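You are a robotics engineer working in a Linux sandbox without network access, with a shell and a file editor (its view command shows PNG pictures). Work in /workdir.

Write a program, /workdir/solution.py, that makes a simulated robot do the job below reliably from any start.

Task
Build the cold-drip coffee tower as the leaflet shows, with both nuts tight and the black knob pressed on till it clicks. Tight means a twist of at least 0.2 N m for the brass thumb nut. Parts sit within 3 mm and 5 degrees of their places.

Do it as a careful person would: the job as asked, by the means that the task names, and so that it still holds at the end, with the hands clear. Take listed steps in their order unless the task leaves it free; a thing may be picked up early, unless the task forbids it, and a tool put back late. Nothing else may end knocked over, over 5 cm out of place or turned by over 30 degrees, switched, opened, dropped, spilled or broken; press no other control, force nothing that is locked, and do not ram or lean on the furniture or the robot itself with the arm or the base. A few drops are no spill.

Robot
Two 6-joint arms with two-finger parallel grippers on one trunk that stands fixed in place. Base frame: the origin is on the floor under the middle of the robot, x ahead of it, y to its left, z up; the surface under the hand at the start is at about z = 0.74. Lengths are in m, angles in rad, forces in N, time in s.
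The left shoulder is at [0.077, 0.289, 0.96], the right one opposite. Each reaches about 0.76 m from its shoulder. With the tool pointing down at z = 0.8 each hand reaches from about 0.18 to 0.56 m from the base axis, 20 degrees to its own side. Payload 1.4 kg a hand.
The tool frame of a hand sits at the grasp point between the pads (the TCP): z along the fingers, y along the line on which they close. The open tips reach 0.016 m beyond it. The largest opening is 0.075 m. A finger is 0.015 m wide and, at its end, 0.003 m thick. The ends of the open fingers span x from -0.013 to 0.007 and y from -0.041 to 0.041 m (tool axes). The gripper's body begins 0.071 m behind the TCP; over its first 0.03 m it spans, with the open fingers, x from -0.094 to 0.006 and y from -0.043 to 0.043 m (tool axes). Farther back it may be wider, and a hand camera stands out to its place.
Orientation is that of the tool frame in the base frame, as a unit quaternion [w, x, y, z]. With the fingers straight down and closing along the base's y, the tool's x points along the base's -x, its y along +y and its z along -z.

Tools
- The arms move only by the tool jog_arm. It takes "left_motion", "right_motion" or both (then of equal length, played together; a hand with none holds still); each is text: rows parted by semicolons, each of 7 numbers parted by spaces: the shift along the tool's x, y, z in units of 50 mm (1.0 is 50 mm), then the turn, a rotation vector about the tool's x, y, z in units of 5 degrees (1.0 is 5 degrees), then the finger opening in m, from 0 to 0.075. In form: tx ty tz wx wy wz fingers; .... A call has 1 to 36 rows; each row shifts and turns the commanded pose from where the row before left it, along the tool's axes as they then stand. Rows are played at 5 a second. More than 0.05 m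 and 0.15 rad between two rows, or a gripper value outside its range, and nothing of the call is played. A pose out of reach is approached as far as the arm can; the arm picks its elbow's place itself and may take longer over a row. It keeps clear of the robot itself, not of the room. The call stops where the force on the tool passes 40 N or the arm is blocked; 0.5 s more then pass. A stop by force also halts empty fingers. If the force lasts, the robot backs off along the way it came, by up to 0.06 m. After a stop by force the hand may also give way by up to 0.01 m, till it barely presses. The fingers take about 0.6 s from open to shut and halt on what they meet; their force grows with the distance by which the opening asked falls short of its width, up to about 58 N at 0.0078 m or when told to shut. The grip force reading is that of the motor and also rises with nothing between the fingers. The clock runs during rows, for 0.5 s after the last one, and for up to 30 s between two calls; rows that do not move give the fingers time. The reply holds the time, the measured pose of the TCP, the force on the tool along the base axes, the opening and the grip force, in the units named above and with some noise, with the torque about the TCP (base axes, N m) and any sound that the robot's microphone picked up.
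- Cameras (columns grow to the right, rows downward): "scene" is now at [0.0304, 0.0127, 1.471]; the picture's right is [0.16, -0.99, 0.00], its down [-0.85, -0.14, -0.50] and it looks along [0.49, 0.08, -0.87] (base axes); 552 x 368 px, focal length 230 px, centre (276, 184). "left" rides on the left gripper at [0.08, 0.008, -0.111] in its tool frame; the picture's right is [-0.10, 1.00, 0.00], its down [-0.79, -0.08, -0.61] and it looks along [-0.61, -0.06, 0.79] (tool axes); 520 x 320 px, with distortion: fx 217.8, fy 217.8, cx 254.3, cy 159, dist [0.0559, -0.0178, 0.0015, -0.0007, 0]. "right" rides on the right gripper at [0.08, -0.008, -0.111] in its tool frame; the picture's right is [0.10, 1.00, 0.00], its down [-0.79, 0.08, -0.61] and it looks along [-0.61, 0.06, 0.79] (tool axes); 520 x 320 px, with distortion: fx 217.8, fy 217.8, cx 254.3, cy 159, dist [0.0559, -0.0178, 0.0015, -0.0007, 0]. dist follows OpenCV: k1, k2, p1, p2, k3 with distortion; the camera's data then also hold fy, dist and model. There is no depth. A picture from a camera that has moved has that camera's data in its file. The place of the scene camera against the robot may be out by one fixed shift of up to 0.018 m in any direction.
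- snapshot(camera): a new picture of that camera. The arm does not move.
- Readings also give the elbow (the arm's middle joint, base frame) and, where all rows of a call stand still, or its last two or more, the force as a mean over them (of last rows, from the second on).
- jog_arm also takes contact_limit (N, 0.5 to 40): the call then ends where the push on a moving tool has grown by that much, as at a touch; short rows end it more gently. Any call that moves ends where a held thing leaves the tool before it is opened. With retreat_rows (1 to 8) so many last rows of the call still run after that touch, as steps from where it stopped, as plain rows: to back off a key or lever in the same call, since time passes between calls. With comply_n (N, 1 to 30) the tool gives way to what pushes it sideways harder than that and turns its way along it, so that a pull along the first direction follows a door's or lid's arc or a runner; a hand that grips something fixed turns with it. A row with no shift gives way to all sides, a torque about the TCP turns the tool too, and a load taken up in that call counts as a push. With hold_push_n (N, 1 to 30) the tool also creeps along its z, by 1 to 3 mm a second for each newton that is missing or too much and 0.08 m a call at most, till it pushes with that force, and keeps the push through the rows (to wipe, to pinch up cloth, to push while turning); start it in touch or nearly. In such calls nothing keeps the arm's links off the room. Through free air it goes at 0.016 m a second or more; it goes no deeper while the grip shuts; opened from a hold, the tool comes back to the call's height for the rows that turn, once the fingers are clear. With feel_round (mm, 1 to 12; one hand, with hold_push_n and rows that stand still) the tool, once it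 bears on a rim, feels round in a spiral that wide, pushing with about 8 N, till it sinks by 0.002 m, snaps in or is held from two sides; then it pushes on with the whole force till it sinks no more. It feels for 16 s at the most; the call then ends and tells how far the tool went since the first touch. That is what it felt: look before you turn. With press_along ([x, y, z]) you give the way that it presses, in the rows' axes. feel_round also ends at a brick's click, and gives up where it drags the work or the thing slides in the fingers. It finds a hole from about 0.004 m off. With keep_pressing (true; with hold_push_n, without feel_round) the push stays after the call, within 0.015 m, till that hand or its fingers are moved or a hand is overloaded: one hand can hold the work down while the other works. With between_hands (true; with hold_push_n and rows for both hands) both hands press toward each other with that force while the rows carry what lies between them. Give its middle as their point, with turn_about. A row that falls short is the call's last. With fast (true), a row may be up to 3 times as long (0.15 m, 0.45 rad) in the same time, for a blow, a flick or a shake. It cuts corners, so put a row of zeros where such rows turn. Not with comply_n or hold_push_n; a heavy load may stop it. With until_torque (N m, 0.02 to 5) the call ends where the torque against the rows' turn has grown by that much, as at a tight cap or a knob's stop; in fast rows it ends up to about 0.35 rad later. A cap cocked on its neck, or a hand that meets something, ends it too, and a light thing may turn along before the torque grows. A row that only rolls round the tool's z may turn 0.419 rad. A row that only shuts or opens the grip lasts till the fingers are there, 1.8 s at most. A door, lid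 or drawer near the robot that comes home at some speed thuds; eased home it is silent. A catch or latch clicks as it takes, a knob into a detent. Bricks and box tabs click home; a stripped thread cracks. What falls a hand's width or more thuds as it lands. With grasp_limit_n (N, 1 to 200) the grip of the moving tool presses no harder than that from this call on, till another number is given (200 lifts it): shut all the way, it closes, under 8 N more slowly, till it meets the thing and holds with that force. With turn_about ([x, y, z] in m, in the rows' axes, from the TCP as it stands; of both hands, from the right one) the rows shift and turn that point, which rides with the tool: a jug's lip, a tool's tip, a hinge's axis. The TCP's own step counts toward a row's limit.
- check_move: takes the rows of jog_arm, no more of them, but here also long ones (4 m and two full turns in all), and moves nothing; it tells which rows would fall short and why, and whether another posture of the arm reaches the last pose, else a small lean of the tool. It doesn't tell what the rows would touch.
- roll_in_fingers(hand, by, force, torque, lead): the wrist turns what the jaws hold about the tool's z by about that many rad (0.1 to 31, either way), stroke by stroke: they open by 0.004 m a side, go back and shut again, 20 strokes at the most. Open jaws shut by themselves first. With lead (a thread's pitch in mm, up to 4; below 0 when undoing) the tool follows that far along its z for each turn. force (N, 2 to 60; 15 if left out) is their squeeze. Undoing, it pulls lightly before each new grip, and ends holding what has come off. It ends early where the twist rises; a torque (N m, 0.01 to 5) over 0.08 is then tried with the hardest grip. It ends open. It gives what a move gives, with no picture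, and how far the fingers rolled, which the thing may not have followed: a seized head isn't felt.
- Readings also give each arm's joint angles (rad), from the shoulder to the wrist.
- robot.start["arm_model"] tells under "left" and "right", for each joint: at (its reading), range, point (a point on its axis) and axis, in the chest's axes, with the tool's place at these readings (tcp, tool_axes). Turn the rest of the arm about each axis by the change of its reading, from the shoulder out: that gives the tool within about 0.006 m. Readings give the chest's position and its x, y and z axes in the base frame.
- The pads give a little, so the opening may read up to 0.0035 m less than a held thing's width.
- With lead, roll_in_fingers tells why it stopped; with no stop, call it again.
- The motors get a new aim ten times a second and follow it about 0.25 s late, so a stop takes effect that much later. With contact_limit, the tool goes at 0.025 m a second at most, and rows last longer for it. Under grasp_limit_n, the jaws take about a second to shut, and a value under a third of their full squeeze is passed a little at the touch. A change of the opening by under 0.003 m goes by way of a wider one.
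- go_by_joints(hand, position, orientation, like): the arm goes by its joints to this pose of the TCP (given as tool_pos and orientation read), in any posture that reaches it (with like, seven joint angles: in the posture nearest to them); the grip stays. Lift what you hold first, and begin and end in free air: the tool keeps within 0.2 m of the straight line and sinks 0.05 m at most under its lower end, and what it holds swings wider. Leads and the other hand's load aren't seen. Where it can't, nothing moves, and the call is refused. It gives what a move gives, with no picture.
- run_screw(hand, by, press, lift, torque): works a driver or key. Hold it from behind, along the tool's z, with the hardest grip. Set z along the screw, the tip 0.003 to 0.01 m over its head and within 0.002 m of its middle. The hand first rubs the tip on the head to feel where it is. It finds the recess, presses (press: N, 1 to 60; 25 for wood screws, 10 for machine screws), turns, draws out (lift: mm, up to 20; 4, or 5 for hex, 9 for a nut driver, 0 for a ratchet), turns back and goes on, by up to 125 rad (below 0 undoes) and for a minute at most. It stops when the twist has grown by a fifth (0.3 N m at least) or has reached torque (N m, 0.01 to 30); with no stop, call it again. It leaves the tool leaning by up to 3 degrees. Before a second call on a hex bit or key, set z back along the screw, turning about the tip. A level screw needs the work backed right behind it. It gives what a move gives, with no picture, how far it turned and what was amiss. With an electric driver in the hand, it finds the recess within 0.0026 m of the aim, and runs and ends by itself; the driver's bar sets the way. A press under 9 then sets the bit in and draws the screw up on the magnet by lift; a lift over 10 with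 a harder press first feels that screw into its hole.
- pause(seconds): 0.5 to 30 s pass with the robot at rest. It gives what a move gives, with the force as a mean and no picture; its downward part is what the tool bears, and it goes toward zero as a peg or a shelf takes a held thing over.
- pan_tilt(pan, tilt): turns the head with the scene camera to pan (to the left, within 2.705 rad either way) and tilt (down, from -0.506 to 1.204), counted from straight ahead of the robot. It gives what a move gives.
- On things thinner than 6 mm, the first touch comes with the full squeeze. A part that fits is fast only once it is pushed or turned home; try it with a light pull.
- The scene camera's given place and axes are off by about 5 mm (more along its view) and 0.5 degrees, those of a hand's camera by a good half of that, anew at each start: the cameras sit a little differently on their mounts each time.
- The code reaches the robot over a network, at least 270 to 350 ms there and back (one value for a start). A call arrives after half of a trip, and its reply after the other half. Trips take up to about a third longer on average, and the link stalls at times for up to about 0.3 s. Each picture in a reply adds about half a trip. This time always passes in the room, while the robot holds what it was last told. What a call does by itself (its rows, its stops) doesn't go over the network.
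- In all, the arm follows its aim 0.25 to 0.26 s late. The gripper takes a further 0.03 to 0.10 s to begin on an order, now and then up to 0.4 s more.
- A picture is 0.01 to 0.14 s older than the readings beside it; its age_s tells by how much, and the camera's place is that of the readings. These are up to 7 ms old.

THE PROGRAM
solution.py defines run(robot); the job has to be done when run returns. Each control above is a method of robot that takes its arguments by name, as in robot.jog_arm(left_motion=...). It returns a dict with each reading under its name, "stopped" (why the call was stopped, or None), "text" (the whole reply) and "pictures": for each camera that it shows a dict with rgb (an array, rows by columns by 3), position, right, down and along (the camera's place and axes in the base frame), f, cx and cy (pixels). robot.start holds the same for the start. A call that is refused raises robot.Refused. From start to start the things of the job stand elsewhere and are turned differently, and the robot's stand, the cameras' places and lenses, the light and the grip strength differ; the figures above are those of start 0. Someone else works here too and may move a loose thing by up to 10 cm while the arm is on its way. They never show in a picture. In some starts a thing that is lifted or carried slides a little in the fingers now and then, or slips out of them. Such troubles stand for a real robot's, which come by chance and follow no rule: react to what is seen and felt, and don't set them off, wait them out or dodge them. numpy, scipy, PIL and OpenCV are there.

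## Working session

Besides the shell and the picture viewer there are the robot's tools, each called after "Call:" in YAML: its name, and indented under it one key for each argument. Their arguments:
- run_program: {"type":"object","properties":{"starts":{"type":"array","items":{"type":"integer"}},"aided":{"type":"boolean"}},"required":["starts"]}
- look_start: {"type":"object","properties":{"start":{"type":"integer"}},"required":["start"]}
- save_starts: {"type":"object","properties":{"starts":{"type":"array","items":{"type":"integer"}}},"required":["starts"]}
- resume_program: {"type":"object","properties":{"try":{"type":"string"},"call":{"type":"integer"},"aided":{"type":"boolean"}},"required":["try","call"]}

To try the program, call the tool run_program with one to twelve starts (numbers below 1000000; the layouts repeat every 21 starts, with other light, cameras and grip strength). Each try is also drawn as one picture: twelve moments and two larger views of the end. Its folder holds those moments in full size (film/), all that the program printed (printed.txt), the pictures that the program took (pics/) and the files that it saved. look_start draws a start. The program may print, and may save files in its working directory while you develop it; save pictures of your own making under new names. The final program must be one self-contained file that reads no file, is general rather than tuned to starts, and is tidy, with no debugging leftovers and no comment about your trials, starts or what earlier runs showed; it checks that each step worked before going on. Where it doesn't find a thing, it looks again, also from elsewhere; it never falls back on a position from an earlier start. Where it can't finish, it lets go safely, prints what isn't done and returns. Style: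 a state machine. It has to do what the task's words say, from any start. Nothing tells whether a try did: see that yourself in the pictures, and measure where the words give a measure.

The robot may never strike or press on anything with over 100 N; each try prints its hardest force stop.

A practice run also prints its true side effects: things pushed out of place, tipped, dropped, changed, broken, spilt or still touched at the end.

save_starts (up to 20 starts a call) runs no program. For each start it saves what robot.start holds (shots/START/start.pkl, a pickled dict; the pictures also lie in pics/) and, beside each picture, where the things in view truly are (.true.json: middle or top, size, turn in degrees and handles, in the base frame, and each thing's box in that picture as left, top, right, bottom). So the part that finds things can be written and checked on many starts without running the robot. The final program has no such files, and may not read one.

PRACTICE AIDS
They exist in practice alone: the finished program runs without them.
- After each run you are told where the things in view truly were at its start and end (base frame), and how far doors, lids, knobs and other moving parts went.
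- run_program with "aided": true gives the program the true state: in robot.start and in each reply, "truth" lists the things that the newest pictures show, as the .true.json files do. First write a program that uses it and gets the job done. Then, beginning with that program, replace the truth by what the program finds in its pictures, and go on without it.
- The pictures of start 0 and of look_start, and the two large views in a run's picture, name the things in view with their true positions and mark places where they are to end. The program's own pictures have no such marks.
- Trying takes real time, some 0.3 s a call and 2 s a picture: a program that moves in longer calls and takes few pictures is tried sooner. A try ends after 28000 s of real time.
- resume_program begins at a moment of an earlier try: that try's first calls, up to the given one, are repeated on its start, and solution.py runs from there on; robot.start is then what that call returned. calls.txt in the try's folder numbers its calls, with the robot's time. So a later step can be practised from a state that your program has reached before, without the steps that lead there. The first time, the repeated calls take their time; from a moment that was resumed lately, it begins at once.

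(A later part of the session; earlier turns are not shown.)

View /workdir/tmp/a.png

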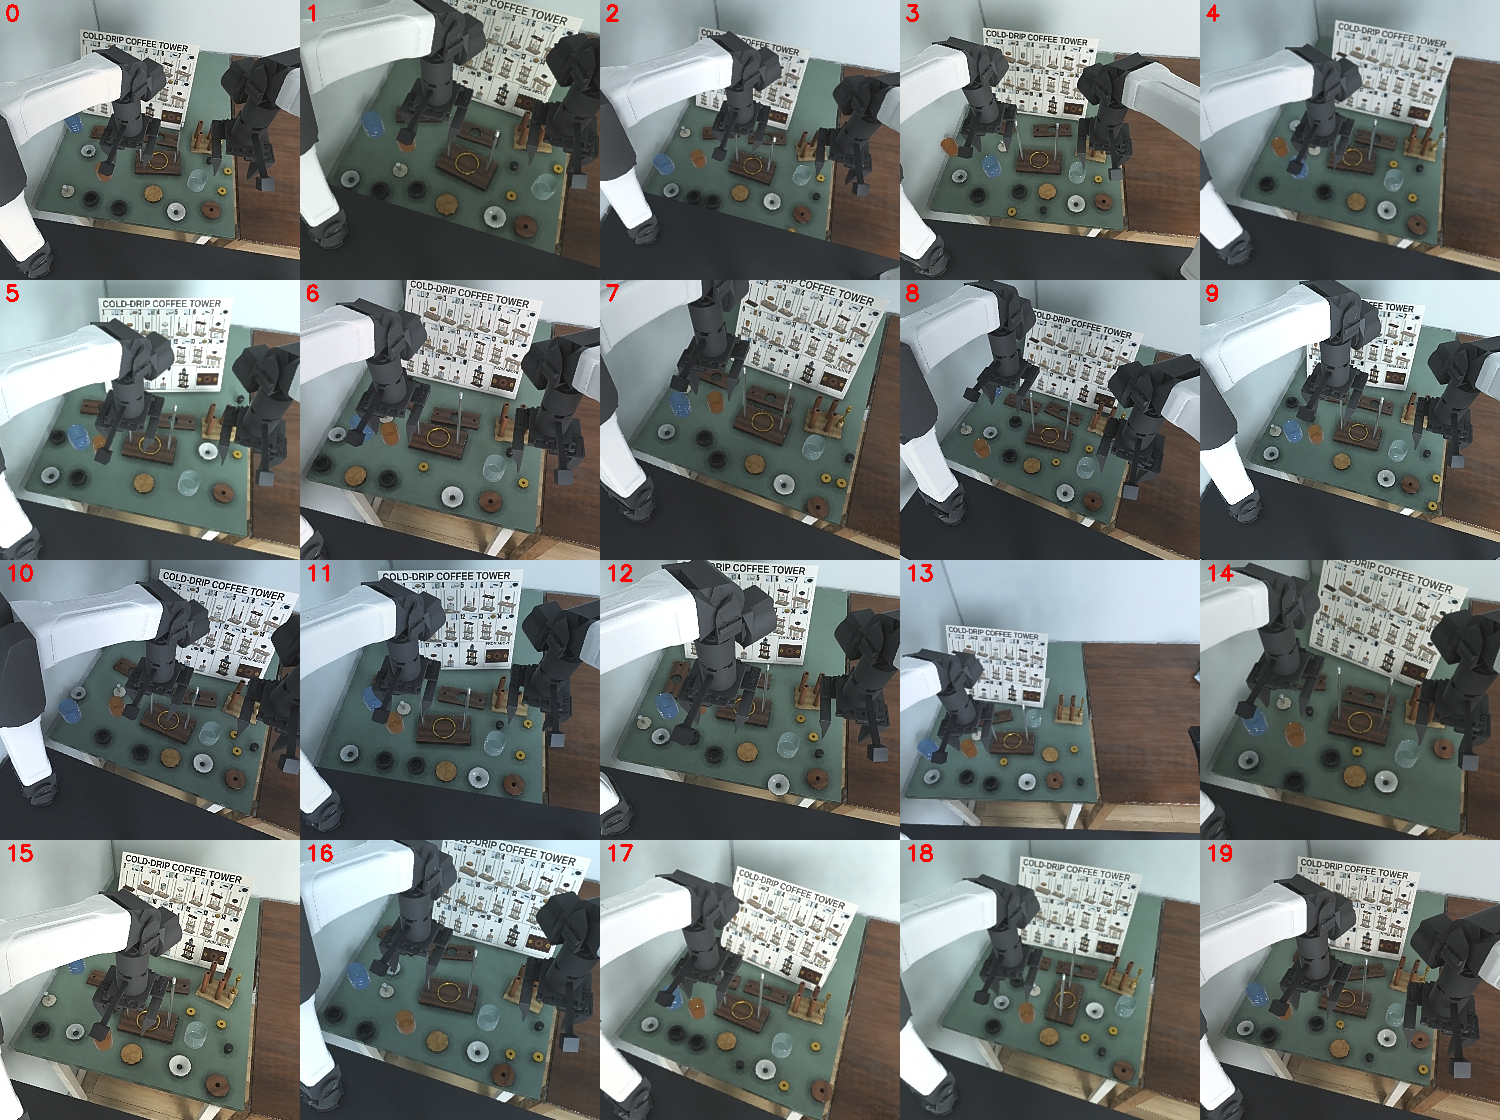

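```bash
cd /workdir && python3 -c "
import json, numpy as np
c=json.load(open('shots/0/pics/000_scene.json'))
P=np.array(c['position']);R=np.array([c['right'],c['down'],c['along']]).T
def ray(u,v): return R@np.array([(u-c['cx'])/c['f'],(v-c['cy'])/c['f'],1])
for u,v in [(311,149),(212,133)]:
    d=ray(u,v);print(P+d*(0.74-P[2])/d[2])
for u,v in [(330,65.6),(210,49)]:
    d=ray(u,v)
    for x in (0.65,0.7,0.75): print(P+d*(x-P[0])/d[0])
"
cat > solution.py <<'EOF'
import numpy as np, cv2
from scipy.spatial.transform import Rotation as Rot

def q2R(q): return Rot.from_quat([q[1],q[2],q[3],q[0]]).as_matrix()
DOWN=np.diag([-1.,1,-1])
def orient(yaw,pitch):
    return Rot.from_euler('z',yaw,degrees=True).as_matrix()@Rot.from_euler('y',-pitch,degrees=True).as_matrix()@DOWN
def run(robot):
    st=robot.start
    cmd={h:[np.array(st[h+'_tool_pos']),q2R(st[h+'_orientation'])] for h in ('left','right')}
    def move(h,p,R,op=0.075,step=0.03):
        p0,R0=cmd[h]; p=np.array(p,float)
        rv=Rot.from_matrix(R0.T@R).as_rotvec()
        n=int(max(1,np.ceil(np.linalg.norm(p-p0)/step),np.ceil(np.linalg.norm(rv)/0.12)))
        rows=[];Rc=R0
        for i in range(n):
            t=Rc.T@(p-p0)/n/0.05; w=np.degrees(rv/n)/5
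            rows.append(' '.join('%.5f'%x for x in [*t,*w,op])); Rc=Rc@Rot.from_rotvec(rv/n).as_matrix()
        r=robot.jog_arm(**{h+'_motion':';'.join(rows)})
        cmd[h]=[p,R]
        print(h,'cmd',p.round(4),'got',r[h+'_tool_pos'],np.degrees(Rot.from_matrix(R.T@q2R(r[h+'_orientation'])).as_rotvec()).round(2),r['stopped'],r['time'],list(r['pictures']))
        return r
    r=move('right',[0.30,-0.25,1.05],DOWN)
    print(r['text'])
    move('left',[0.33,0.15,1.15],orient(0,0))
    move('left',[0.45,0.15,1.15],orient(0,30))
    r=robot.snapshot(camera='left'); print(r['text'])
    robot.snapshot(camera='scene')
    for z,x in ((1.10,0.62),(1.02,0.60)):
        for y in (0.26,0.19,0.12,0.05):
            move('left',[x,y,z],orient(0,40))
            robot.snapshot(camera='left')
EOF
```

```text
[ 0.63059766 -0.03067234  0.74      ]
[0.64771161 0.38824351 0.74      ]
[ 0.65       -0.03643181  1.08318428]
[ 0.7        -0.04039661  1.05188863]
[ 0.75       -0.04436141  1.02059298]
[0.65       0.30551242 1.09713008]
[0.7        0.32914157 1.06695982]
[0.75       0.35277072 1.03678955]
```

```bash
cd /workdir && python3 - <<'EOF'
s=open('solution.py').read()
i=s.index("    for z,x in")
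s=s[:i]+"""    for x,z in ((0.72,0.99),(0.68,0.925),(0.635,0.86)):
        ys=(0.31,0.22,0.13,0.04)
        if x==0.68: ys=ys[::-1]
        for y in ys:
            move('left',[x,y,z],orient(0,35))
            robot.snapshot(camera='left')
"""
open('solution.py','w').write(s)
EOF
```

```text
(no output)
```

Call:
run_program:
  starts: [0]
  aided: true

```text
start 0: the program ran to its end; ended at 32 s after 29 calls; force stops 0; side effects: ct flask is still touched; picture: runs/003_start0/film.png
truly, at the start (base frame, m): tower base middle [0.447, 0.053, 0.857], turned -84.0 degrees; cork mat middle [0.326, 0.053, 0.745], turned 98.0 degrees; glass carafe middle [0.385, -0.086, 0.769], turned 160.0 degrees; white funnel lid middle [0.274, -0.028, 0.747], turned -94.0 degrees; wooden pillar middle [0.533, -0.079, 0.793], turned -89.0 degrees; wooden pillar middle [0.534, -0.127, 0.793], turned -89.0 degrees; wooden pillar middle [0.581, -0.078, 0.793], turned -89.0 degrees; wooden pillar middle [0.582, -0.126, 0.793], turned -89.0 degrees; tower shelf middle [0.558, 0.059, 0.745], turned -94.0 degrees; black collar middle [0.259, 0.155, 0.748], turned -44.0 degrees; tower shelf middle [0.553, 0.251, 0.745], turned -89.0 degrees; black collar middle [0.276, 0.255, 0.748], turned -110.0 degrees; amber grounds cylinder middle [0.366, 0.228, 0.773], turned 26.0 degrees; ceramic filter disc middle [0.292, 0.341, 0.761], turned 8.0 degrees; steel drip dish middle [0.458, 0.315, 0.747], turned 67.0 degrees; blue water flask middle [0.553, 0.391, 0.779], turned 3.0 degrees
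truly, at the end (base frame, m): tower base middle [0.447, 0.053, 0.857], turned -84.0 degrees; cork mat middle [0.326, 0.053, 0.745], turned 98.0 degrees; glass carafe middle [0.385, -0.086, 0.769], turned 160.0 degrees; white funnel lid middle [0.274, -0.028, 0.747], turned -94.0 degrees; wooden pillar middle [0.533, -0.079, 0.793], turned -89.0 degrees; wooden pillar middle [0.534, -0.127, 0.793], turned -89.0 degrees; wooden pillar middle [0.581, -0.078, 0.793], turned -89.0 degrees; wooden pillar middle [0.582, -0.126, 0.793], turned -89.0 degrees; tower shelf middle [0.557, 0.056, 0.745], turned -92.0 degrees; black collar middle [0.259, 0.155, 0.748], turned -44.0 degrees; tower shelf middle [0.549, 0.21, 0.745], turned -87.0 degrees; black collar middle [0.276, 0.255, 0.748], turned -110.0 degrees; amber grounds cylinder middle [0.366, 0.228, 0.773], turned 26.0 degrees; ceramic filter disc middle [0.292, 0.341, 0.761], turned 8.0 degrees; steel drip dish middle [0.458, 0.315, 0.747], turned 67.0 degrees; blue water flask middle [0.535, 0.25, 0.779], turned -29.0 degrees
right cmd [ 0.3  -0.25  1.05] got [0.3033, -0.2141, 1.0251] [-0.23  1.26  0.92] None 1.5 []
time: 1.5
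left_tool_pos: [0.3128, 0.1195, 0.9673]
left_orientation: [0.005, 0.007, 1.0, 0.003]
left_wrist_force: [-0.8, -0.3, 0.5]
left_torque: [0.0, 0.02, 0.0]
left_opening: 0.0748
left_grasp_force: 0.0
left_joint angles: [0.553, 0.284, 0.0, 1.548, 1.302, 1.58, 0.539]
left_elbow: [0.1408, 0.2495, 1.2139]
right_tool_pos: [0.3033, -0.2141, 1.0251]
right_orientation: [-0.011, 0.008, 1.0, 0.002]
right_wrist_force: [0.0, 0.9, -1.4]
right_torque: [0.03, -0.02, -0.07]
right_opening: 0.0748
right_grasp_force: 0.1
right_joint angles: [0.283, 0.136, 0.0, 1.504, 1.52, 1.562, 0.298]
right_elbow: [0.1129, -0.2846, 1.2233]
right hand out of reach, approached as far as the arm can: row 4 (row 4: joint 4 at its end (1 is at the shoulder); short by 0.01 m and 0.0 rad)
right joints allow a turn about the tool's z of: [1.745, -2.443]
chest position: [0.0001, -0.0, 0.96]
chest axes: [[1.0, 0.0, 0.0], [0.0, 1.0, 0.0], [0.0, 0.0, 1.0]]
head pan, tilt: [0.164, 1.047]
left cmd [0.33 0.15 1.15] got [0.3183, 0.1267, 1.0235] [ 0.46 -1.72  0.23] None 3.0 []
left cmd [0.45 0.15 1.15] got [0.4287, 0.1256, 1.0193] [0.45 2.59 0.35] None 5.0 []
taken
left cmd [0.72 0.31 0.99] got [0.6821, 0.2651, 0.9078] [-0.64 -3.17 -0.52] None 9.2 []
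left cmd [0.72 0.22 0.99] got [0.6726, 0.234, 0.8942] [ 0.89 -0.64  0.92] None 11.0 []
left cmd [0.72 0.13 0.99] got [0.6724, 0.2162, 0.8984] [ 1.14 -1.36  0.96] None 12.6 []
left cmd [0.72 0.04 0.99] got [0.668, 0.1957, 0.8926] [ 1.32 -0.89  1.15] None 14.3 []
left cmd [0.68  0.04  0.925] got [0.6158, 0.2019, 0.7986] [0.3  4.15 1.35] None 16.5 []
left cmd [0.68  0.13  0.925] got [0.624, 0.2926, 0.8032] [-1.22  2.01 -0.82] None 18.5 []
left cmd [0.68  0.22  0.925] got [0.6226, 0.3805, 0.8071] [-0.93  1.17 -1.03] None 20.6 []
left cmd [0.68  0.31  0.925] got [0.618, 0.381, 0.8214] [ 9.07  4.63 -1.78] None 22.8 []
left cmd [0.635 0.31  0.86 ] got [0.6219, 0.3807, 0.7886] [11.18 -5.46  4.9 ] None 25.0 []
left cmd [0.635 0.22  0.86 ] got [0.6069, 0.3802, 0.7709] [ 1.26 -5.02  2.85] None 27.1 []
left cmd [0.635 0.13  0.86 ] got [0.6043, 0.298, 0.7696] [-0.59 -4.04  2.71] None 29.1 []
left cmd [0.635 0.04  0.86 ] got [0.5902, 0.1912, 0.7676] [ 1.99 -2.81  2.13] None 31.1 []
```

```bash
cd /workdir && ls runs/003_start0 runs/003_start0/pics; cat runs/003_start0/calls.txt | cut -c1-200 | head -10; python3 -c "
import cv2, numpy as np, glob
fs=sorted(glob.glob('runs/003_start0/pics/*left.png'))
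print(fs)
ims=[cv2.imread(f)[::-1,::-1] for f in fs[:12]]
g=np.vstack([np.hstack(ims[i*3:i*3+3]) for i in range(4)])
cv2.imwrite('tmp/a.png',g)
"
```

```text
runs/003_start0:
calls.txt
film
film.png
pics
printed.txt
solution.py

runs/003_start0/pics:
000_left.json
000_left.png
000_right.json
000_right.png
000_scene.json
000_scene.png
004_left.json
004_left.png
006_scene.json
006_scene.png
008_left.json
008_left.png
011_left.json
011_left.png
013_left.json
013_left.png
015_left.json
015_left.png
018_left.json
018_left.png
020_left.json
020_left.png
022_left.json
022_left.png
025_left.json
025_left.png
027_left.json
027_left.png
029_left.json
029_left.png
032_left.json
032_left.png
034_left.json
034_left.png
1 1.5 s jog_arm
2 3.0 s jog_arm
3 5.0 s jog_arm
4 5.3 s snapshot
5 5.9 s snapshot
6 9.2 s jog_arm
7 9.6 s snapshot
8 11.0 s jog_arm
9 11.4 s snapshot
10 12.6 s jog_arm
['runs/003_start0/pics/000_left.png', 'runs/003_start0/pics/004_left.png', 'runs/003_start0/pics/008_left.png', 'runs/003_start0/pics/011_left.png', 'runs/003_start0/pics/013_left.png', 'runs/003_start0/pics/015_left.png', 'runs/003_start0/pics/018_left.png', 'runs/003_start0/pics/020_left.png', 'runs/003_start0/pics/022_left.png', 'runs/003_start0/pics/025_left.png', 'runs/003_start0/pics/027_left.png', 'runs/003_start0/pics/029_left.png', 'runs/003_start0/pics/032_left.png', 'runs/003_start0/pics/034_left.png']
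```

View /workdir/tmp/a.png

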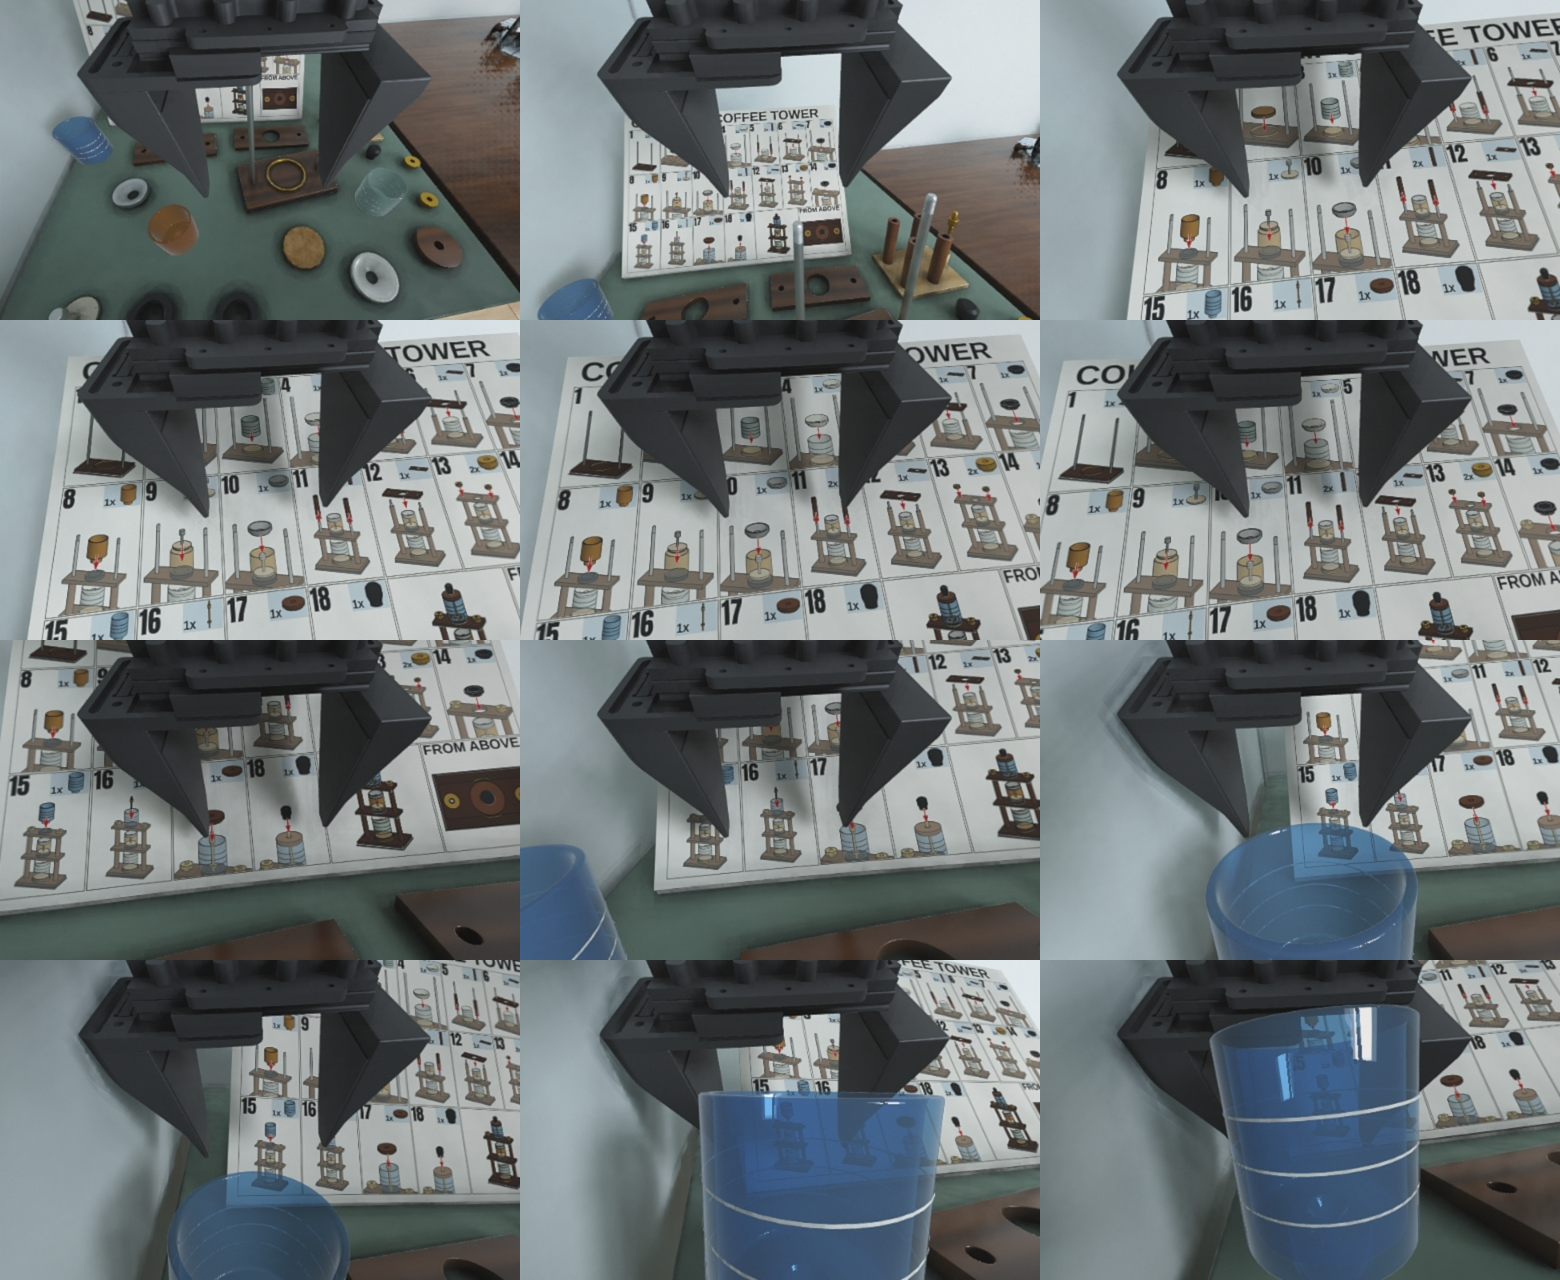

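```bash
cd /workdir && python3 -c "
import cv2, numpy as np, glob
a=cv2.imread('runs/003_start0/pics/015_left.png')[::-1,::-1][140:320,0:520]
b=cv2.imread('runs/003_start0/pics/018_left.png')[::-1,::-1][90:260,0:520]
g=np.vstack([a,b])
cv2.imwrite('tmp/a.png',cv2.resize(g,None,fx=3,fy=3,interpolation=cv2.INTER_CUBIC))
"
cat > tmp/kin0.py <<'EOF'
import pickle, numpy as np
from scipy.spatial.transform import Rotation as Rot
np.set_printoptions(precision=4,suppress=True,linewidth=200)
for s in (0,1,5,13):
  st=pickle.load(open(f'/workdir/shots/{s}/start.pkl','rb'))
  for h in ('left','right'):
    m=st['arm_model'][h]
    at=np.array(m['at']);P=np.array(m['point']);A=np.array(m['axis'])
    tcp=np.array(m['tcp']);T=np.array(m['tool_axes']).T
    q=np.array([0,0,0,np.pi/2,0,np.pi/2,0])
    P=P.copy();A=A.copy()
    for i in range(7):
        if i==2: continue
        R=Rot.from_rotvec(A[i]/np.linalg.norm(A[i])*(q[i]-at[i])).as_matrix()
        for j in range(i+1,7):
            P[j]=P[i]+R@(P[j]-P[i]);A[j]=R@A[j]
        tcp=P[i]+R@(tcp-P[i]);T=R@T
    if s==0: print(h,'\n',np.hstack([P,A]),'\n',tcp,'\n',T)
    else: print(h,P[[1,3,4,5,6]].ravel(),tcp, st[h+'_tool_pos'], st['chest position'])
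EOF
python3 tmp/kin0.py
```

```text
left 
 [[ 0.06    0.3    -0.0409  0.      0.     -1.    ]
 [ 0.08    0.3     0.     -0.0001  1.      0.    ]
 [ 0.08    0.3     0.      0.      0.      0.    ]
 [ 0.0801  0.3     0.264  -0.0001  1.      0.    ]
 [ 0.325   0.3     0.324  -0.0001  1.      0.    ]
 [ 0.399   0.3     0.3636 -0.     -0.      1.    ]
 [ 0.4343  0.3     0.3241 -1.     -0.0001  0.    ]] 
 [0.5653 0.3001 0.28  ] 
 [[ 0.0001 -0.0001  1.    ]
 [ 0.0001  1.      0.0001]
 [-1.      0.0001 -0.    ]]
right 
 [[ 0.06   -0.3    -0.0409  0.      0.      1.    ]
 [ 0.08   -0.3     0.     -0.0001  1.      0.    ]
 [ 0.08   -0.3     0.      0.      0.      0.    ]
 [ 0.08   -0.3     0.264  -0.0001  1.     -0.    ]
 [ 0.325  -0.3     0.324  -0.0001  1.     -0.    ]
 [ 0.399  -0.3     0.3635 -0.     -0.     -1.    ]
 [ 0.4343 -0.3     0.324   1.      0.0001  0.    ]] 
 [ 0.5653 -0.3     0.28  ] 
 [[-0.     -0.0001  1.    ]
 [ 0.0001  1.      0.0001]
 [-1.      0.0001  0.    ]]
left [0.08   0.3    0.     0.08   0.3    0.264  0.3249 0.3    0.324  0.399  0.3001 0.3636 0.4342 0.3    0.3241] [0.5653 0.3001 0.2801] [0.3022, 0.1408, 0.9688] [-0.0, 0.0001, 0.9599]
right [ 0.08   -0.3     0.      0.08   -0.2999  0.264   0.325  -0.3     0.3239  0.399  -0.3     0.3635  0.4343 -0.3     0.324 ] [ 0.5652 -0.3001  0.28  ] [0.3131, -0.1128, 0.9679] [-0.0, 0.0001, 0.9599]
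left [0.08   0.3    0.     0.08   0.3    0.264  0.325  0.3    0.324  0.399  0.3    0.3635 0.4343 0.3    0.3239] [0.5652 0.2999 0.28  ] [0.3068, 0.1334, 0.9664] [-0.0001, 0.0, 0.96]
right [ 0.08   -0.3     0.      0.08   -0.3     0.264   0.325  -0.3     0.324   0.399  -0.3     0.3635  0.4343 -0.3     0.324 ] [ 0.5653 -0.3     0.28  ] [0.3082, -0.1244, 0.9672] [-0.0001, 0.0, 0.96]
left [0.08   0.3    0.     0.08   0.3    0.264  0.325  0.3    0.324  0.399  0.3    0.3634 0.4343 0.3    0.3239] [0.5653 0.3    0.28  ] [0.3377, 0.2089, 0.9664] [-0.0, -0.0001, 0.9602]
right [ 0.08   -0.3     0.      0.08   -0.2999  0.264   0.3251 -0.3     0.324   0.3991 -0.2999  0.3634  0.4344 -0.3     0.324 ] [ 0.5653 -0.3     0.28  ] [0.2805, -0.4306, 0.9614] [-0.0, -0.0001, 0.9602]
```

View /workdir/tmp/a.png

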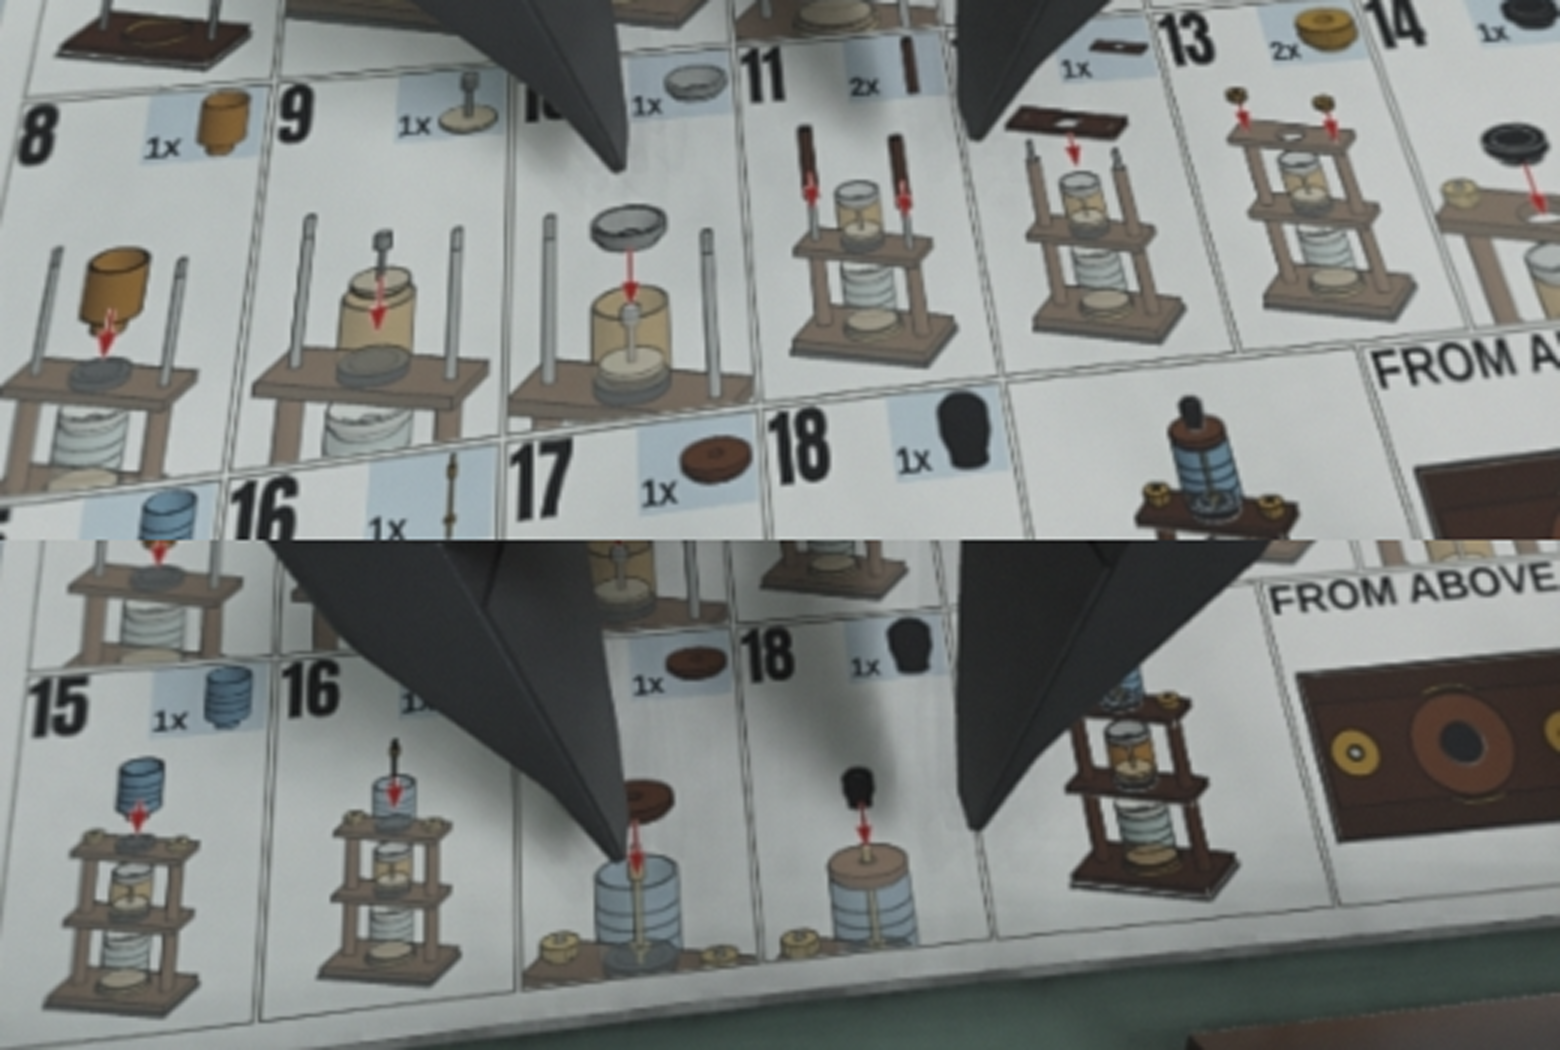

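```bash
mkdir -p /workdir/dev && cd /workdir/dev && cat > kin.py <<'EOF'
import numpy as np
from scipy.spatial.transform import Rotation as Rot
np.set_printoptions(precision=4,suppress=True,linewidth=200)
def Rx(a): c,s=np.cos(a),np.sin(a); return np.array([[1,0,0],[0,c,-s],[0,s,c]])
def Ry(a): c,s=np.cos(a),np.sin(a); return np.array([[c,0,s],[0,1,0],[-s,0,c]])
def Rz(a): c,s=np.cos(a),np.sin(a); return np.array([[c,-s,0],[s,c,0],[0,0,1]])
def q2R(q): return Rot.from_quat([q[1],q[2],q[3],q[0]]).as_matrix()
DOWN=np.diag([-1.,1,-1])
T0=np.array([[0,0,1.],[0,1,0],[-1,0,0]])
LO=np.array([-2.583,-1.536,0.035,-1.536,0.035,-2.059]);HI=np.array([3.019,2.059,3.054,1.536,3.107,2.059])
SG={'left':1,'right':-1}
def fk(h,q,full=False):
    s=SG[h]
    p=np.array([0.06,0.3*s,0.96]);R=Rz(-s*q[0]);pts=[p];ax=[np.array([0,0,-s*1.])]
    p=p+R@[0.02,0,0];pts.append(p);ax.append(R[:,1]);R=R@Ry(q[1])
    p=p+R@[0,0,0.264];pts.append(p);ax.append(R[:,1]);R=R@Ry(q[2]-np.pi/2)
    p=p+R@[0.245,0,0.06];pts.append(p);ax.append(R[:,1]);R=R@Ry(q[3])
    p=p+R@[0.074,0,0];pts.append(p);ax.append(s*R[:,2]);R=R@Rz(s*(q[4]-np.pi/2))
    pts.append(p);ax.append(-s*R[:,0]);R=R@Rx(-s*q[5])
    p=p+R@[0.1663,0,-0.044];R=R@T0
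    return (p,R,np.array(pts),np.array(ax)) if full else (p,R)
def ik(h,p,R):
    s=SG[h]
    W=np.asarray(p)-0.1663*R[:,2]-0.044*R[:,0]-[0.06,0.3*s,0.96]
    yaw=np.arctan2(W[1],W[0])
    M=Rz(-yaw)@R@T0.T
    b=np.arcsin(np.clip(M[1,0],-1,1));phi=np.arctan2(-M[2,0],M[0,0]);c=np.arctan2(-M[1,2],M[1,1])
    r=np.hypot(W[0],W[1])-0.02-0.074*np.cos(phi);z=W[2]+0.074*np.sin(phi)
    L1,L2=0.264,np.hypot(0.245,0.06);d=np.hypot(r,z)
    ca=(L1**2+d*d-L2**2)/(2*L1*d)
    if abs(ca)>1: return None
    q2=np.arctan2(r,z)-np.arccos(ca)
    er,ez=r-L1*np.sin(q2),z-L1*np.cos(q2)
    f=np.arctan2(-ez,er)+np.arctan2(0.06,0.245)
    return np.array([-s*yaw,q2,f-q2+np.pi/2,phi-f,np.pi/2+s*b,-s*c])
def margin(h,p,R):
    q=ik(h,p,R)
    return -9 if q is None else min((q-LO).min(),(HI-q).min())
def orient(yaw,pitch):
    return Rz(np.radians(yaw))@Ry(-np.radians(pitch))@DOWN
if __name__=='__main__':
    import pickle
    for s in (0,13):
        st=pickle.load(open(f'/workdir/shots/{s}/start.pkl','rb'))
        for h in SG:
            q=np.delete(st[h+'_joint angles'],2)
            p,R=fk(h,q);print(p-st[h+'_tool_pos'],Rot.from_matrix(R.T@q2R(st[h+'_orientation'])).as_rotvec(),ik(h,p,R)-q)
    rs=np.arange(0.1,0.72,0.04)
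    print('r    ',' '.join('%9.2f'%r for r in rs))
    for pitch in (-20,-10,0,10,20,30,40,45,50,60,70):
        out=[]
        for r in rs:
            zs=[z for z in np.arange(0.74,1.4,0.005) if margin('left',[0.06+r,0.3,z],orient(0,pitch))>0.03]
            out.append('%.2f-%.2f'%(zs[0],zs[-1]) if zs else '    -    ')
        print('%4d '%pitch,' '.join(out))
EOF
python3 kin.py
python3 - <<'EOF'
import json,numpy as np
D={}
for s in range(20):
    d={}
    for c in ['scene','left','right']:
        for t in json.load(open(f'/workdir/shots/{s}/pics/000_{c}.true.json'))['things']:
            d[(t['name'],tuple(t['centre']))]=t
    for (n,c),t in d.items(): D.setdefault(n,[]).append(list(c)+[t['yaw'],t['foot_top_z'][0]])
for n,v in D.items():
    v=np.array(v);rl=np.hypot(v[:,0]-.06,v[:,1]-.3);rr=np.hypot(v[:,0]-.06,v[:,1]+.3)
    print('%25s x %.2f-%.2f y %.2f-%.2f  rl %.2f-%.2f rr %.2f-%.2f foot %.3f-%.3f'%(n,v[:,0].min(),v[:,0].max(),v[:,1].min(),v[:,1].max(),rl.min(),rl.max(),rr.min(),rr.max(),v[:,4].min(),v[:,4].max()))
print([int(x[3]) for x in D['tower shelf']])
print([int(x[3]) for x in D['wooden pillar']][::4])
EOF
```

```text
[ 0.0003 -0.0001 -0.0001] [-0.002   0.0033  0.0011] [ 0.  0. -0.  0.  0.  0.]
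[-0.      0.0002  0.0005] [ 0.0013 -0.0001 -0.    ] [ 0. -0.  0.  0.  0.  0.]
[0.0003 0.0004 0.0004] [0.     0.0018 0.0001] [-0. -0.  0.  0.  0. -0.]
[0.0002 0.0001 0.0002] [-0.      0.0015  0.0001] [-0.  0. -0.  0.  0. -0.]
r          0.10      0.14      0.18      0.22      0.26      0.30      0.34      0.38      0.42      0.46      0.50      0.54      0.58      0.62      0.66      0.70
 -20  0.74-0.97 0.74-0.97 0.74-0.97 0.74-0.96 0.74-0.94 0.74-0.92 0.74-0.88 0.74-0.83     -         -         -         -         -         -         -         -    
 -10  0.74-0.98 0.74-0.99 0.74-1.00 0.74-0.99 0.74-0.98 0.74-0.97 0.74-0.95 0.74-0.91 0.74-0.86     -         -         -         -         -         -         -    
   0  0.74-1.00 0.74-1.01 0.74-1.02 0.74-1.03 0.74-1.03 0.74-1.02 0.74-1.00 0.74-0.98 0.74-0.94 0.74-0.88     -         -         -         -         -         -    
  10  0.76-1.02 0.74-1.04 0.74-1.06 0.74-1.06 0.74-1.07 0.74-1.06 0.74-1.05 0.74-1.03 0.74-1.01 0.74-0.97 0.74-0.90     -         -         -         -         -    
  20  0.81-1.04 0.77-1.07 0.74-1.09 0.74-1.10 0.74-1.11 0.74-1.11 0.74-1.10 0.74-1.09 0.74-1.07 0.74-1.04 0.74-0.99 0.74-0.91     -         -         -         -    
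  30  0.83-1.07 0.82-1.11 0.78-1.13 0.74-1.15 0.74-1.15 0.74-1.16 0.74-1.15 0.74-1.14 0.74-1.12 0.74-1.10 0.74-1.06 0.74-1.00 0.74-0.92     -         -         -    
  40  0.89-1.11 0.85-1.15 0.84-1.17 0.80-1.19 0.74-1.20 0.74-1.20 0.74-1.20 0.74-1.19 0.74-1.18 0.74-1.15 0.74-1.12 0.74-1.07 0.74-1.02 0.74-0.94     -         -    
  45  0.93-1.13 0.85-1.17 0.85-1.20 0.83-1.22 0.74-1.23 0.74-1.23 0.74-1.23 0.74-1.22 0.74-1.20 0.74-1.18 0.74-1.15 0.74-1.11 0.74-1.06 0.74-0.99 0.74-0.88     -    
  50  0.96-1.16 0.90-1.20 0.87-1.22 0.86-1.24 0.82-1.25 0.74-1.25 0.74-1.25 0.74-1.24 0.74-1.23 0.74-1.20 0.74-1.17 0.74-1.14 0.74-1.09 0.74-1.03 0.74-0.95     -    
  60      -     0.98-1.25 0.91-1.28 0.90-1.29 0.88-1.30 0.78-1.30 0.74-1.30 0.74-1.29 0.74-1.27 0.74-1.25 0.74-1.23 0.74-1.20 0.74-1.16 0.74-1.11 0.74-1.05 0.74-0.95
  70      -         -     0.99-1.33 0.93-1.34 0.93-1.35 0.90-1.35 0.82-1.34 0.80-1.33 0.76-1.32 0.74-1.30 0.74-1.28 0.74-1.25 0.74-1.22 0.74-1.18 0.74-1.12 0.74-1.05
               tower base x 0.36-0.48 y 0.05-0.20  rl 0.37-0.46 rr 0.48-0.64 foot 0.740-0.740
                 cork mat x 0.23-0.44 y -0.01-0.34  rl 0.25-0.49 rr 0.40-0.69 foot 0.740-0.740
             glass carafe x 0.33-0.59 y -0.16-0.07  rl 0.40-0.59 rr 0.33-0.64 foot 0.740-0.740
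         white funnel lid x 0.23-0.47 y -0.09-0.07  rl 0.32-0.55 rr 0.31-0.51 foot 0.740-0.740
            wooden pillar x 0.47-0.66 y -0.14-0.05  rl 0.52-0.71 rr 0.45-0.65 foot 0.748-0.748
              tower shelf x 0.48-0.65 y 0.03-0.40  rl 0.44-0.60 rr 0.55-0.87 foot 0.740-0.740
             black collar x 0.21-0.51 y 0.13-0.45  rl 0.16-0.45 rr 0.48-0.81 foot 0.740-0.740
   amber grounds cylinder x 0.28-0.45 y 0.21-0.42  rl 0.24-0.40 rr 0.58-0.82 foot 0.740-0.740
      ceramic filter disc x 0.29-0.54 y 0.23-0.49  rl 0.24-0.48 rr 0.60-0.88 foot 0.740-0.740
          steel drip dish x 0.22-0.54 y 0.32-0.46  rl 0.16-0.48 rr 0.66-0.84 foot 0.740-0.740
         blue water flask x 0.29-0.59 y 0.24-0.47  rl 0.25-0.54 rr 0.63-0.92 foot 0.740-0.740
[-94, -89, -94, -73, -78, -70, -83, 76, -92, -83, -83, 95, -88, -103, -91, 85, -96, -90, -91, -89, -77, -104, -94, -87, -90, -177, -75, 9, -93, 101, -85, -95, 103, -107, -91, -86, -85, -91, -68, -88]
[-89, -81, -71, -101, -90, -84, -85, -84, -93, -92, -96, -90, -86, -95, -85, -107, -101, -88, -99, -95]
```

```bash
cd /workdir/dev && cat > xlib.py <<'EOF'
import pickle, time
class Log:
    def __init__(s,robot):
        s.r=robot; s.rec=[('start',{},robot.start)]; s.last=robot.start; s.start=robot.start; s.Refused=robot.Refused
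    def __getattr__(s,name):
        f=getattr(s.r,name)
        def g(**kw):
            r=f(**kw); s.rec.append((name,kw,r))
            if 'left_tool_pos' in r: s.last=r
            return r
        return g
    def save(s): pickle.dump(s.rec,open('rec.pkl','wb'))
def meas(r,h): return np.array(r[h+'_tool_pos']),q2R(r[h+'_orientation'])
def rv(R): return Rot.from_matrix(R).as_rotvec()
class Mover:
    def __init__(s,robot):
        s.r=robot; s.cmd={h:list(meas(robot.start,h)) for h in SG}; s.op={h:0.075 for h in SG}
    def rows(s,h,p,R,op,step,astep=0.12):
        p0,R0=s.cmd[h]; p=np.array(p,float); w=rv(R0.T@R)
        n=int(max(1,np.ceil(np.linalg.norm(p-p0)/step),np.ceil(np.linalg.norm(w)/astep)))
        rows=[];Rc=R0
        for i in range(n):
            t=Rc.T@(p-p0)/n/0.05
            rows.append(' '.join('%.5f'%x for x in [*t,*(np.degrees(w/n)/5),op])); Rc=Rc@Rot.from_rotvec(w/n).as_matrix()
            if margin(h,p0+(p-p0)*(i+1)/n,Rc)<0.02: raise RuntimeError('unreachable %s %s'%(h,p0+(p-p0)*(i+1)/n))
        s.cmd[h]=[p,R]
        return rows
    def move(s,h,p,R,op=None,step=0.03,astep=0.12,hold=0,**kw):
        if op is not None: s.op[h]=op
        rows=s.rows(h,p,R,s.op[h],step,astep)+['0 0 0 0 0 0 %.4f'%s.op[h]]*hold
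        r=s.r.jog_arm(**{h+'_motion':';'.join(rows)},**kw)
        pm,Rm=meas(r,h)
        print(h,'cmd',np.round(p,4),'err',((pm-p)*1e3).round(1),np.degrees(rv(R.T@Rm)).round(2),'F',r[h+'_wrist_force'],'op',r[h+'_opening'],r[h+'_grasp_force'],r['stopped'],r['time'],[l for l in r['text'].split('\n') if not l.startswith(('left_','right_','time','chest','head','left joints','right joints'))])
        return r
EOF
cat > mk.sh <<'EOF'
#!/bin/bash
# usage: mk.sh experiment.py  -> builds /workdir/solution.py
cd /workdir/dev
(sed '/^if __name__/,$d' kin.py; cat xlib.py; cat "$1") > /workdir/solution.py
EOF
chmod +x mk.sh
cat > e1.py <<'EOF'
L=[(0.28,0.2,0.98,0,0),(0.25,0.3,0.98,0,0),(0.25,0.3,0.98,-40,0),(0.25,0.3,0.98,-80,0),(0.27,0.28,0.98,30,0),(0.3,0.28,0.9,0,0),(0.36,0.26,0.87,0,0),(0.4,0.3,0.87,0,0),(0.48,0.3,0.87,0,0),(0.48,0.3,0.92,0,20),(0.45,0.28,0.92,-20,40),(0.4,0.25,0.92,-30,40),(0.38,0.2,0.92,-30,50),(0.38,0.2,1.0,-30,45),(0.36,0.2,1.05,-30,25),(0.33,0.15,1.0,-30,10),(0.28,0.1,0.9,-30,0),(0.28,0.1,0.82,-30,0),(0.28,0.2,0.82,0,0),(0.28,0.2,0.98,0,0),(0.22,0.3,0.98,0,0)]
R=[(0.28,-0.15,0.98,0,0),(0.28,-0.15,0.98,40,0),(0.25,-0.2,0.98,80,0),(0.27,-0.15,0.98,-20,0),(0.3,-0.15,0.9,20,0),(0.3,-0.15,0.82,20,0),(0.36,-0.17,0.82,20,0),(0.42,-0.17,0.85,20,10),(0.5,-0.16,0.9,20,30),(0.52,-0.16,0.88,20,45),(0.42,-0.12,0.92,30,45),(0.38,-0.08,1.0,40,45),(0.36,-0.08,1.05,30,25),(0.3,-0.05,0.95,30,10),(0.28,-0.02,0.82,30,0),(0.28,-0.15,0.98,0,0)]
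def run(robot):
    robot=Log(robot); m=Mover(robot)
    try:
        for h,P in (('left',L),('right',R)):
            for x,y,z,yaw,pit in P:
                m.move(h,[x,y,z],orient(yaw,pit),hold=1)
                r=robot.snapshot(camera=h)
        print(r.keys())
        m.move('right',[0.2,-0.35,0.98],orient(0,0))
        robot.snapshot(camera='scene')
        r=robot.go_by_joints(hand='right',position=[0.3,-0.3,0.95],orientation=[0,0,1,0]); print(r['text'])
        r=robot.go_by_joints(hand='right',position=[0.3,-0.2,0.9],orientation=[0,0,1,0]); print(r['text'])
        r=robot.check_move(right_motion='0 0 -5 0 0 0 0.07'); print(r['text'])
    finally:
        robot.save()
EOF
./mk.sh e1.py; cd /workdir; python3 -c "
from solution import *
for h,P in (('left',L),('right',R)):
    print([round(float(margin(h,[x,y,z],orient(yaw,pit))),2) for x,y,z,yaw,pit in P])
"
```

```text
[0.22, 0.21, 0.2, 0.18, 0.22, 0.54, 0.6, 0.54, 0.32, 0.71, 0.96, 0.8, 0.56, 0.92, 0.38, 0.29, 0.49, 0.79, 0.82, 0.22, 0.18]
[0.21, 0.21, 0.21, 0.22, 0.51, 0.81, 0.74, 0.77, 1.0, 1.13, 0.88, 1.07, 0.37, 0.45, 0.68, 0.21]
```

```bash
cd /workdir/dev && sed -i 's/(0.36,-0.17,0.82,20,0)/(0.36,-0.17,0.84,20,0)/; s/(0.52,-0.16,0.88,20,45)/(0.51,-0.16,0.905,20,45)/' e1.py && ./mk.sh e1.py
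```

```text
(no output)
```

Call:
run_program:
  starts: [0]
  aided: true

```text
start 0: the program ran to its end; ended at 102 s after 79 calls; force stops 0; side effects: none; picture: runs/004_start0/film.png
truly, at the start (base frame, m): tower base middle [0.447, 0.053, 0.857], turned -84.0 degrees; cork mat middle [0.326, 0.053, 0.745], turned 98.0 degrees; glass carafe middle [0.385, -0.086, 0.769], turned 160.0 degrees; white funnel lid middle [0.274, -0.028, 0.747], turned -94.0 degrees; wooden pillar middle [0.533, -0.079, 0.793], turned -89.0 degrees; wooden pillar middle [0.534, -0.127, 0.793], turned -89.0 degrees; wooden pillar middle [0.581, -0.078, 0.793], turned -89.0 degrees; wooden pillar middle [0.582, -0.126, 0.793], turned -89.0 degrees; tower shelf middle [0.558, 0.059, 0.745], turned -94.0 degrees; black collar middle [0.259, 0.155, 0.748], turned -44.0 degrees; tower shelf middle [0.553, 0.251, 0.745], turned -89.0 degrees; black collar middle [0.276, 0.255, 0.748], turned -110.0 degrees; amber grounds cylinder middle [0.366, 0.228, 0.773], turned 26.0 degrees; ceramic filter disc middle [0.292, 0.341, 0.761], turned 8.0 degrees; steel drip dish middle [0.458, 0.315, 0.747], turned 67.0 degrees; blue water flask middle [0.553, 0.391, 0.779], turned 3.0 degrees
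truly, at the end (base frame, m): tower base middle [0.447, 0.053, 0.857], turned -84.0 degrees; cork mat middle [0.326, 0.053, 0.745], turned 98.0 degrees; glass carafe middle [0.385, -0.086, 0.769], turned 160.0 degrees; white funnel lid middle [0.274, -0.028, 0.747], turned -94.0 degrees; wooden pillar middle [0.533, -0.079, 0.793], turned -89.0 degrees; wooden pillar middle [0.534, -0.127, 0.793], turned -89.0 degrees; wooden pillar middle [0.581, -0.078, 0.793], turned -89.0 degrees; wooden pillar middle [0.582, -0.126, 0.793], turned -89.0 degrees; tower shelf middle [0.558, 0.059, 0.745], turned -94.0 degrees; black collar middle [0.259, 0.155, 0.748], turned -44.0 degrees; tower shelf middle [0.553, 0.251, 0.745], turned -89.0 degrees; black collar middle [0.276, 0.255, 0.748], turned -110.0 degrees; amber grounds cylinder middle [0.366, 0.228, 0.773], turned 26.0 degrees; ceramic filter disc middle [0.292, 0.341, 0.761], turned 8.0 degrees; steel drip dish middle [0.458, 0.315, 0.747], turned 67.0 degrees; blue water flask middle [0.553, 0.391, 0.779], turned 3.0 degrees
  1.  ] err [  2.2  -2.9 -11.6] [0.96 1.01 1.33] F [-0.2, -0.8, -1.4] op 0.0748 0.0 None 84.0 []
right cmd [ 0.36 -0.08  1.05] err [ 0.6 -0.7  1.6] [-0.95 -1.07 -0.63] F [-1.0, -1.0, -1.5] op 0.0748 0.1 None 86.4 []
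right cmd [ 0.3  -0.05  0.95] err [ 2.1 -0.3  7.9] [-0.62 -0.73 -0.59] F [-0.2, 0.3, 0.9] op 0.0748 0.0 None 89.0 []
right cmd [ 0.28 -0.02  0.82] err [ 4.7 -0.5  7.2] [ 0.44 -1.19 -0.38] F [0.2, -1.1, 0.9] op 0.0748 0.1 None 91.7 []
right cmd [ 0.28 -0.15  0.98] err [-1.2 -2.9 -8.5] [ 1.15  0.69 -1.15] F [-0.9, 0.7, -1.6] op 0.0748 0.0 None 94.7 []
dict_keys(['stopped', 'text', 'taken', 'truth', 'pictures'])
right cmd [ 0.2  -0.35  0.98] err [ 5.2 -0.6  1.7] [ 0.8  -0.57  2.18] F [0.8, -0.6, 1.2] op 0.0748 0.1 None 97.8 []
time: 99.7
left_tool_pos: [0.2233, 0.2979, 0.9801]
left_orientation: [0.004, -0.003, 1.0, 0.0]
left_wrist_force: [-0.4, 0.6, 0.7]
left_torque: [0.0, -0.02, 0.02]
left_opening: 0.0748
left_grasp_force: 0.0
left_joint angles: [0.009, -0.257, 0.0, 2.046, 1.344, 1.571, 0.016]
left_elbow: [0.0157, 0.3014, 1.2139]
right_tool_pos: [0.2906, -0.3041, 0.9473]
right_orientation: [-0.014, -0.017, 1.0, -0.002]
right_wrist_force: [-1.0, -0.1, -2.2]
right_torque: [-0.02, 0.02, 0.03]
right_opening: 0.0748
right_grasp_force: 0.0
right_joint angles: [-0.007, 0.044, 0.0, 1.915, 1.21, 1.574, -0.042]
right_elbow: [0.093, -0.2991, 1.2266]
chest position: [0.0001, -0.0, 0.96]
chest axes: [[1.0, 0.0001, 0.0], [-0.0001, 1.0, 0.0], [0.0, 0.0, 1.0]]
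head pan, tilt: [0.164, 1.047]
time: 101.1
left_tool_pos: [0.2232, 0.2979, 0.9801]
left_orientation: [0.004, -0.003, 1.0, 0.0]
left_wrist_force: [0.1, -0.4, 0.7]
left_torque: [0.0, 0.0, 0.02]
left_opening: 0.0748
left_grasp_force: 0.0
left_joint angles: [0.009, -0.257, 0.0, 2.046, 1.344, 1.571, 0.016]
left_elbow: [0.0157, 0.3014, 1.2139]
right_tool_pos: [0.299, -0.2033, 0.9064]
right_orientation: [-0.001, -0.022, 1.0, 0.0]
right_wrist_force: [0.2, 0.4, 0.7]
right_torque: [-0.06, 0.01, 0.04]
right_opening: 0.0748
right_grasp_force: 0.0
right_joint angles: [0.337, 0.15, 0.0, 1.962, 1.033, 1.571, 0.291]
right_elbow: [0.1172, -0.2818, 1.2219]
chest position: [0.0001, -0.0, 0.96]
chest axes: [[1.0, 0.0, 0.0], [0.0, 1.0, 0.0], [0.0, 0.0, 1.0]]
head pan, tilt: [0.164, 1.047]
right hand would fall short: row 1 (row 1: joint 4 at its end (1 is at the shoulder); short by 0.117 m and 0.0 rad; no clear posture reaches the last pose from here; it does with the tool turned by [0.0, -0.524, 0.0] rad about the base axes)
```

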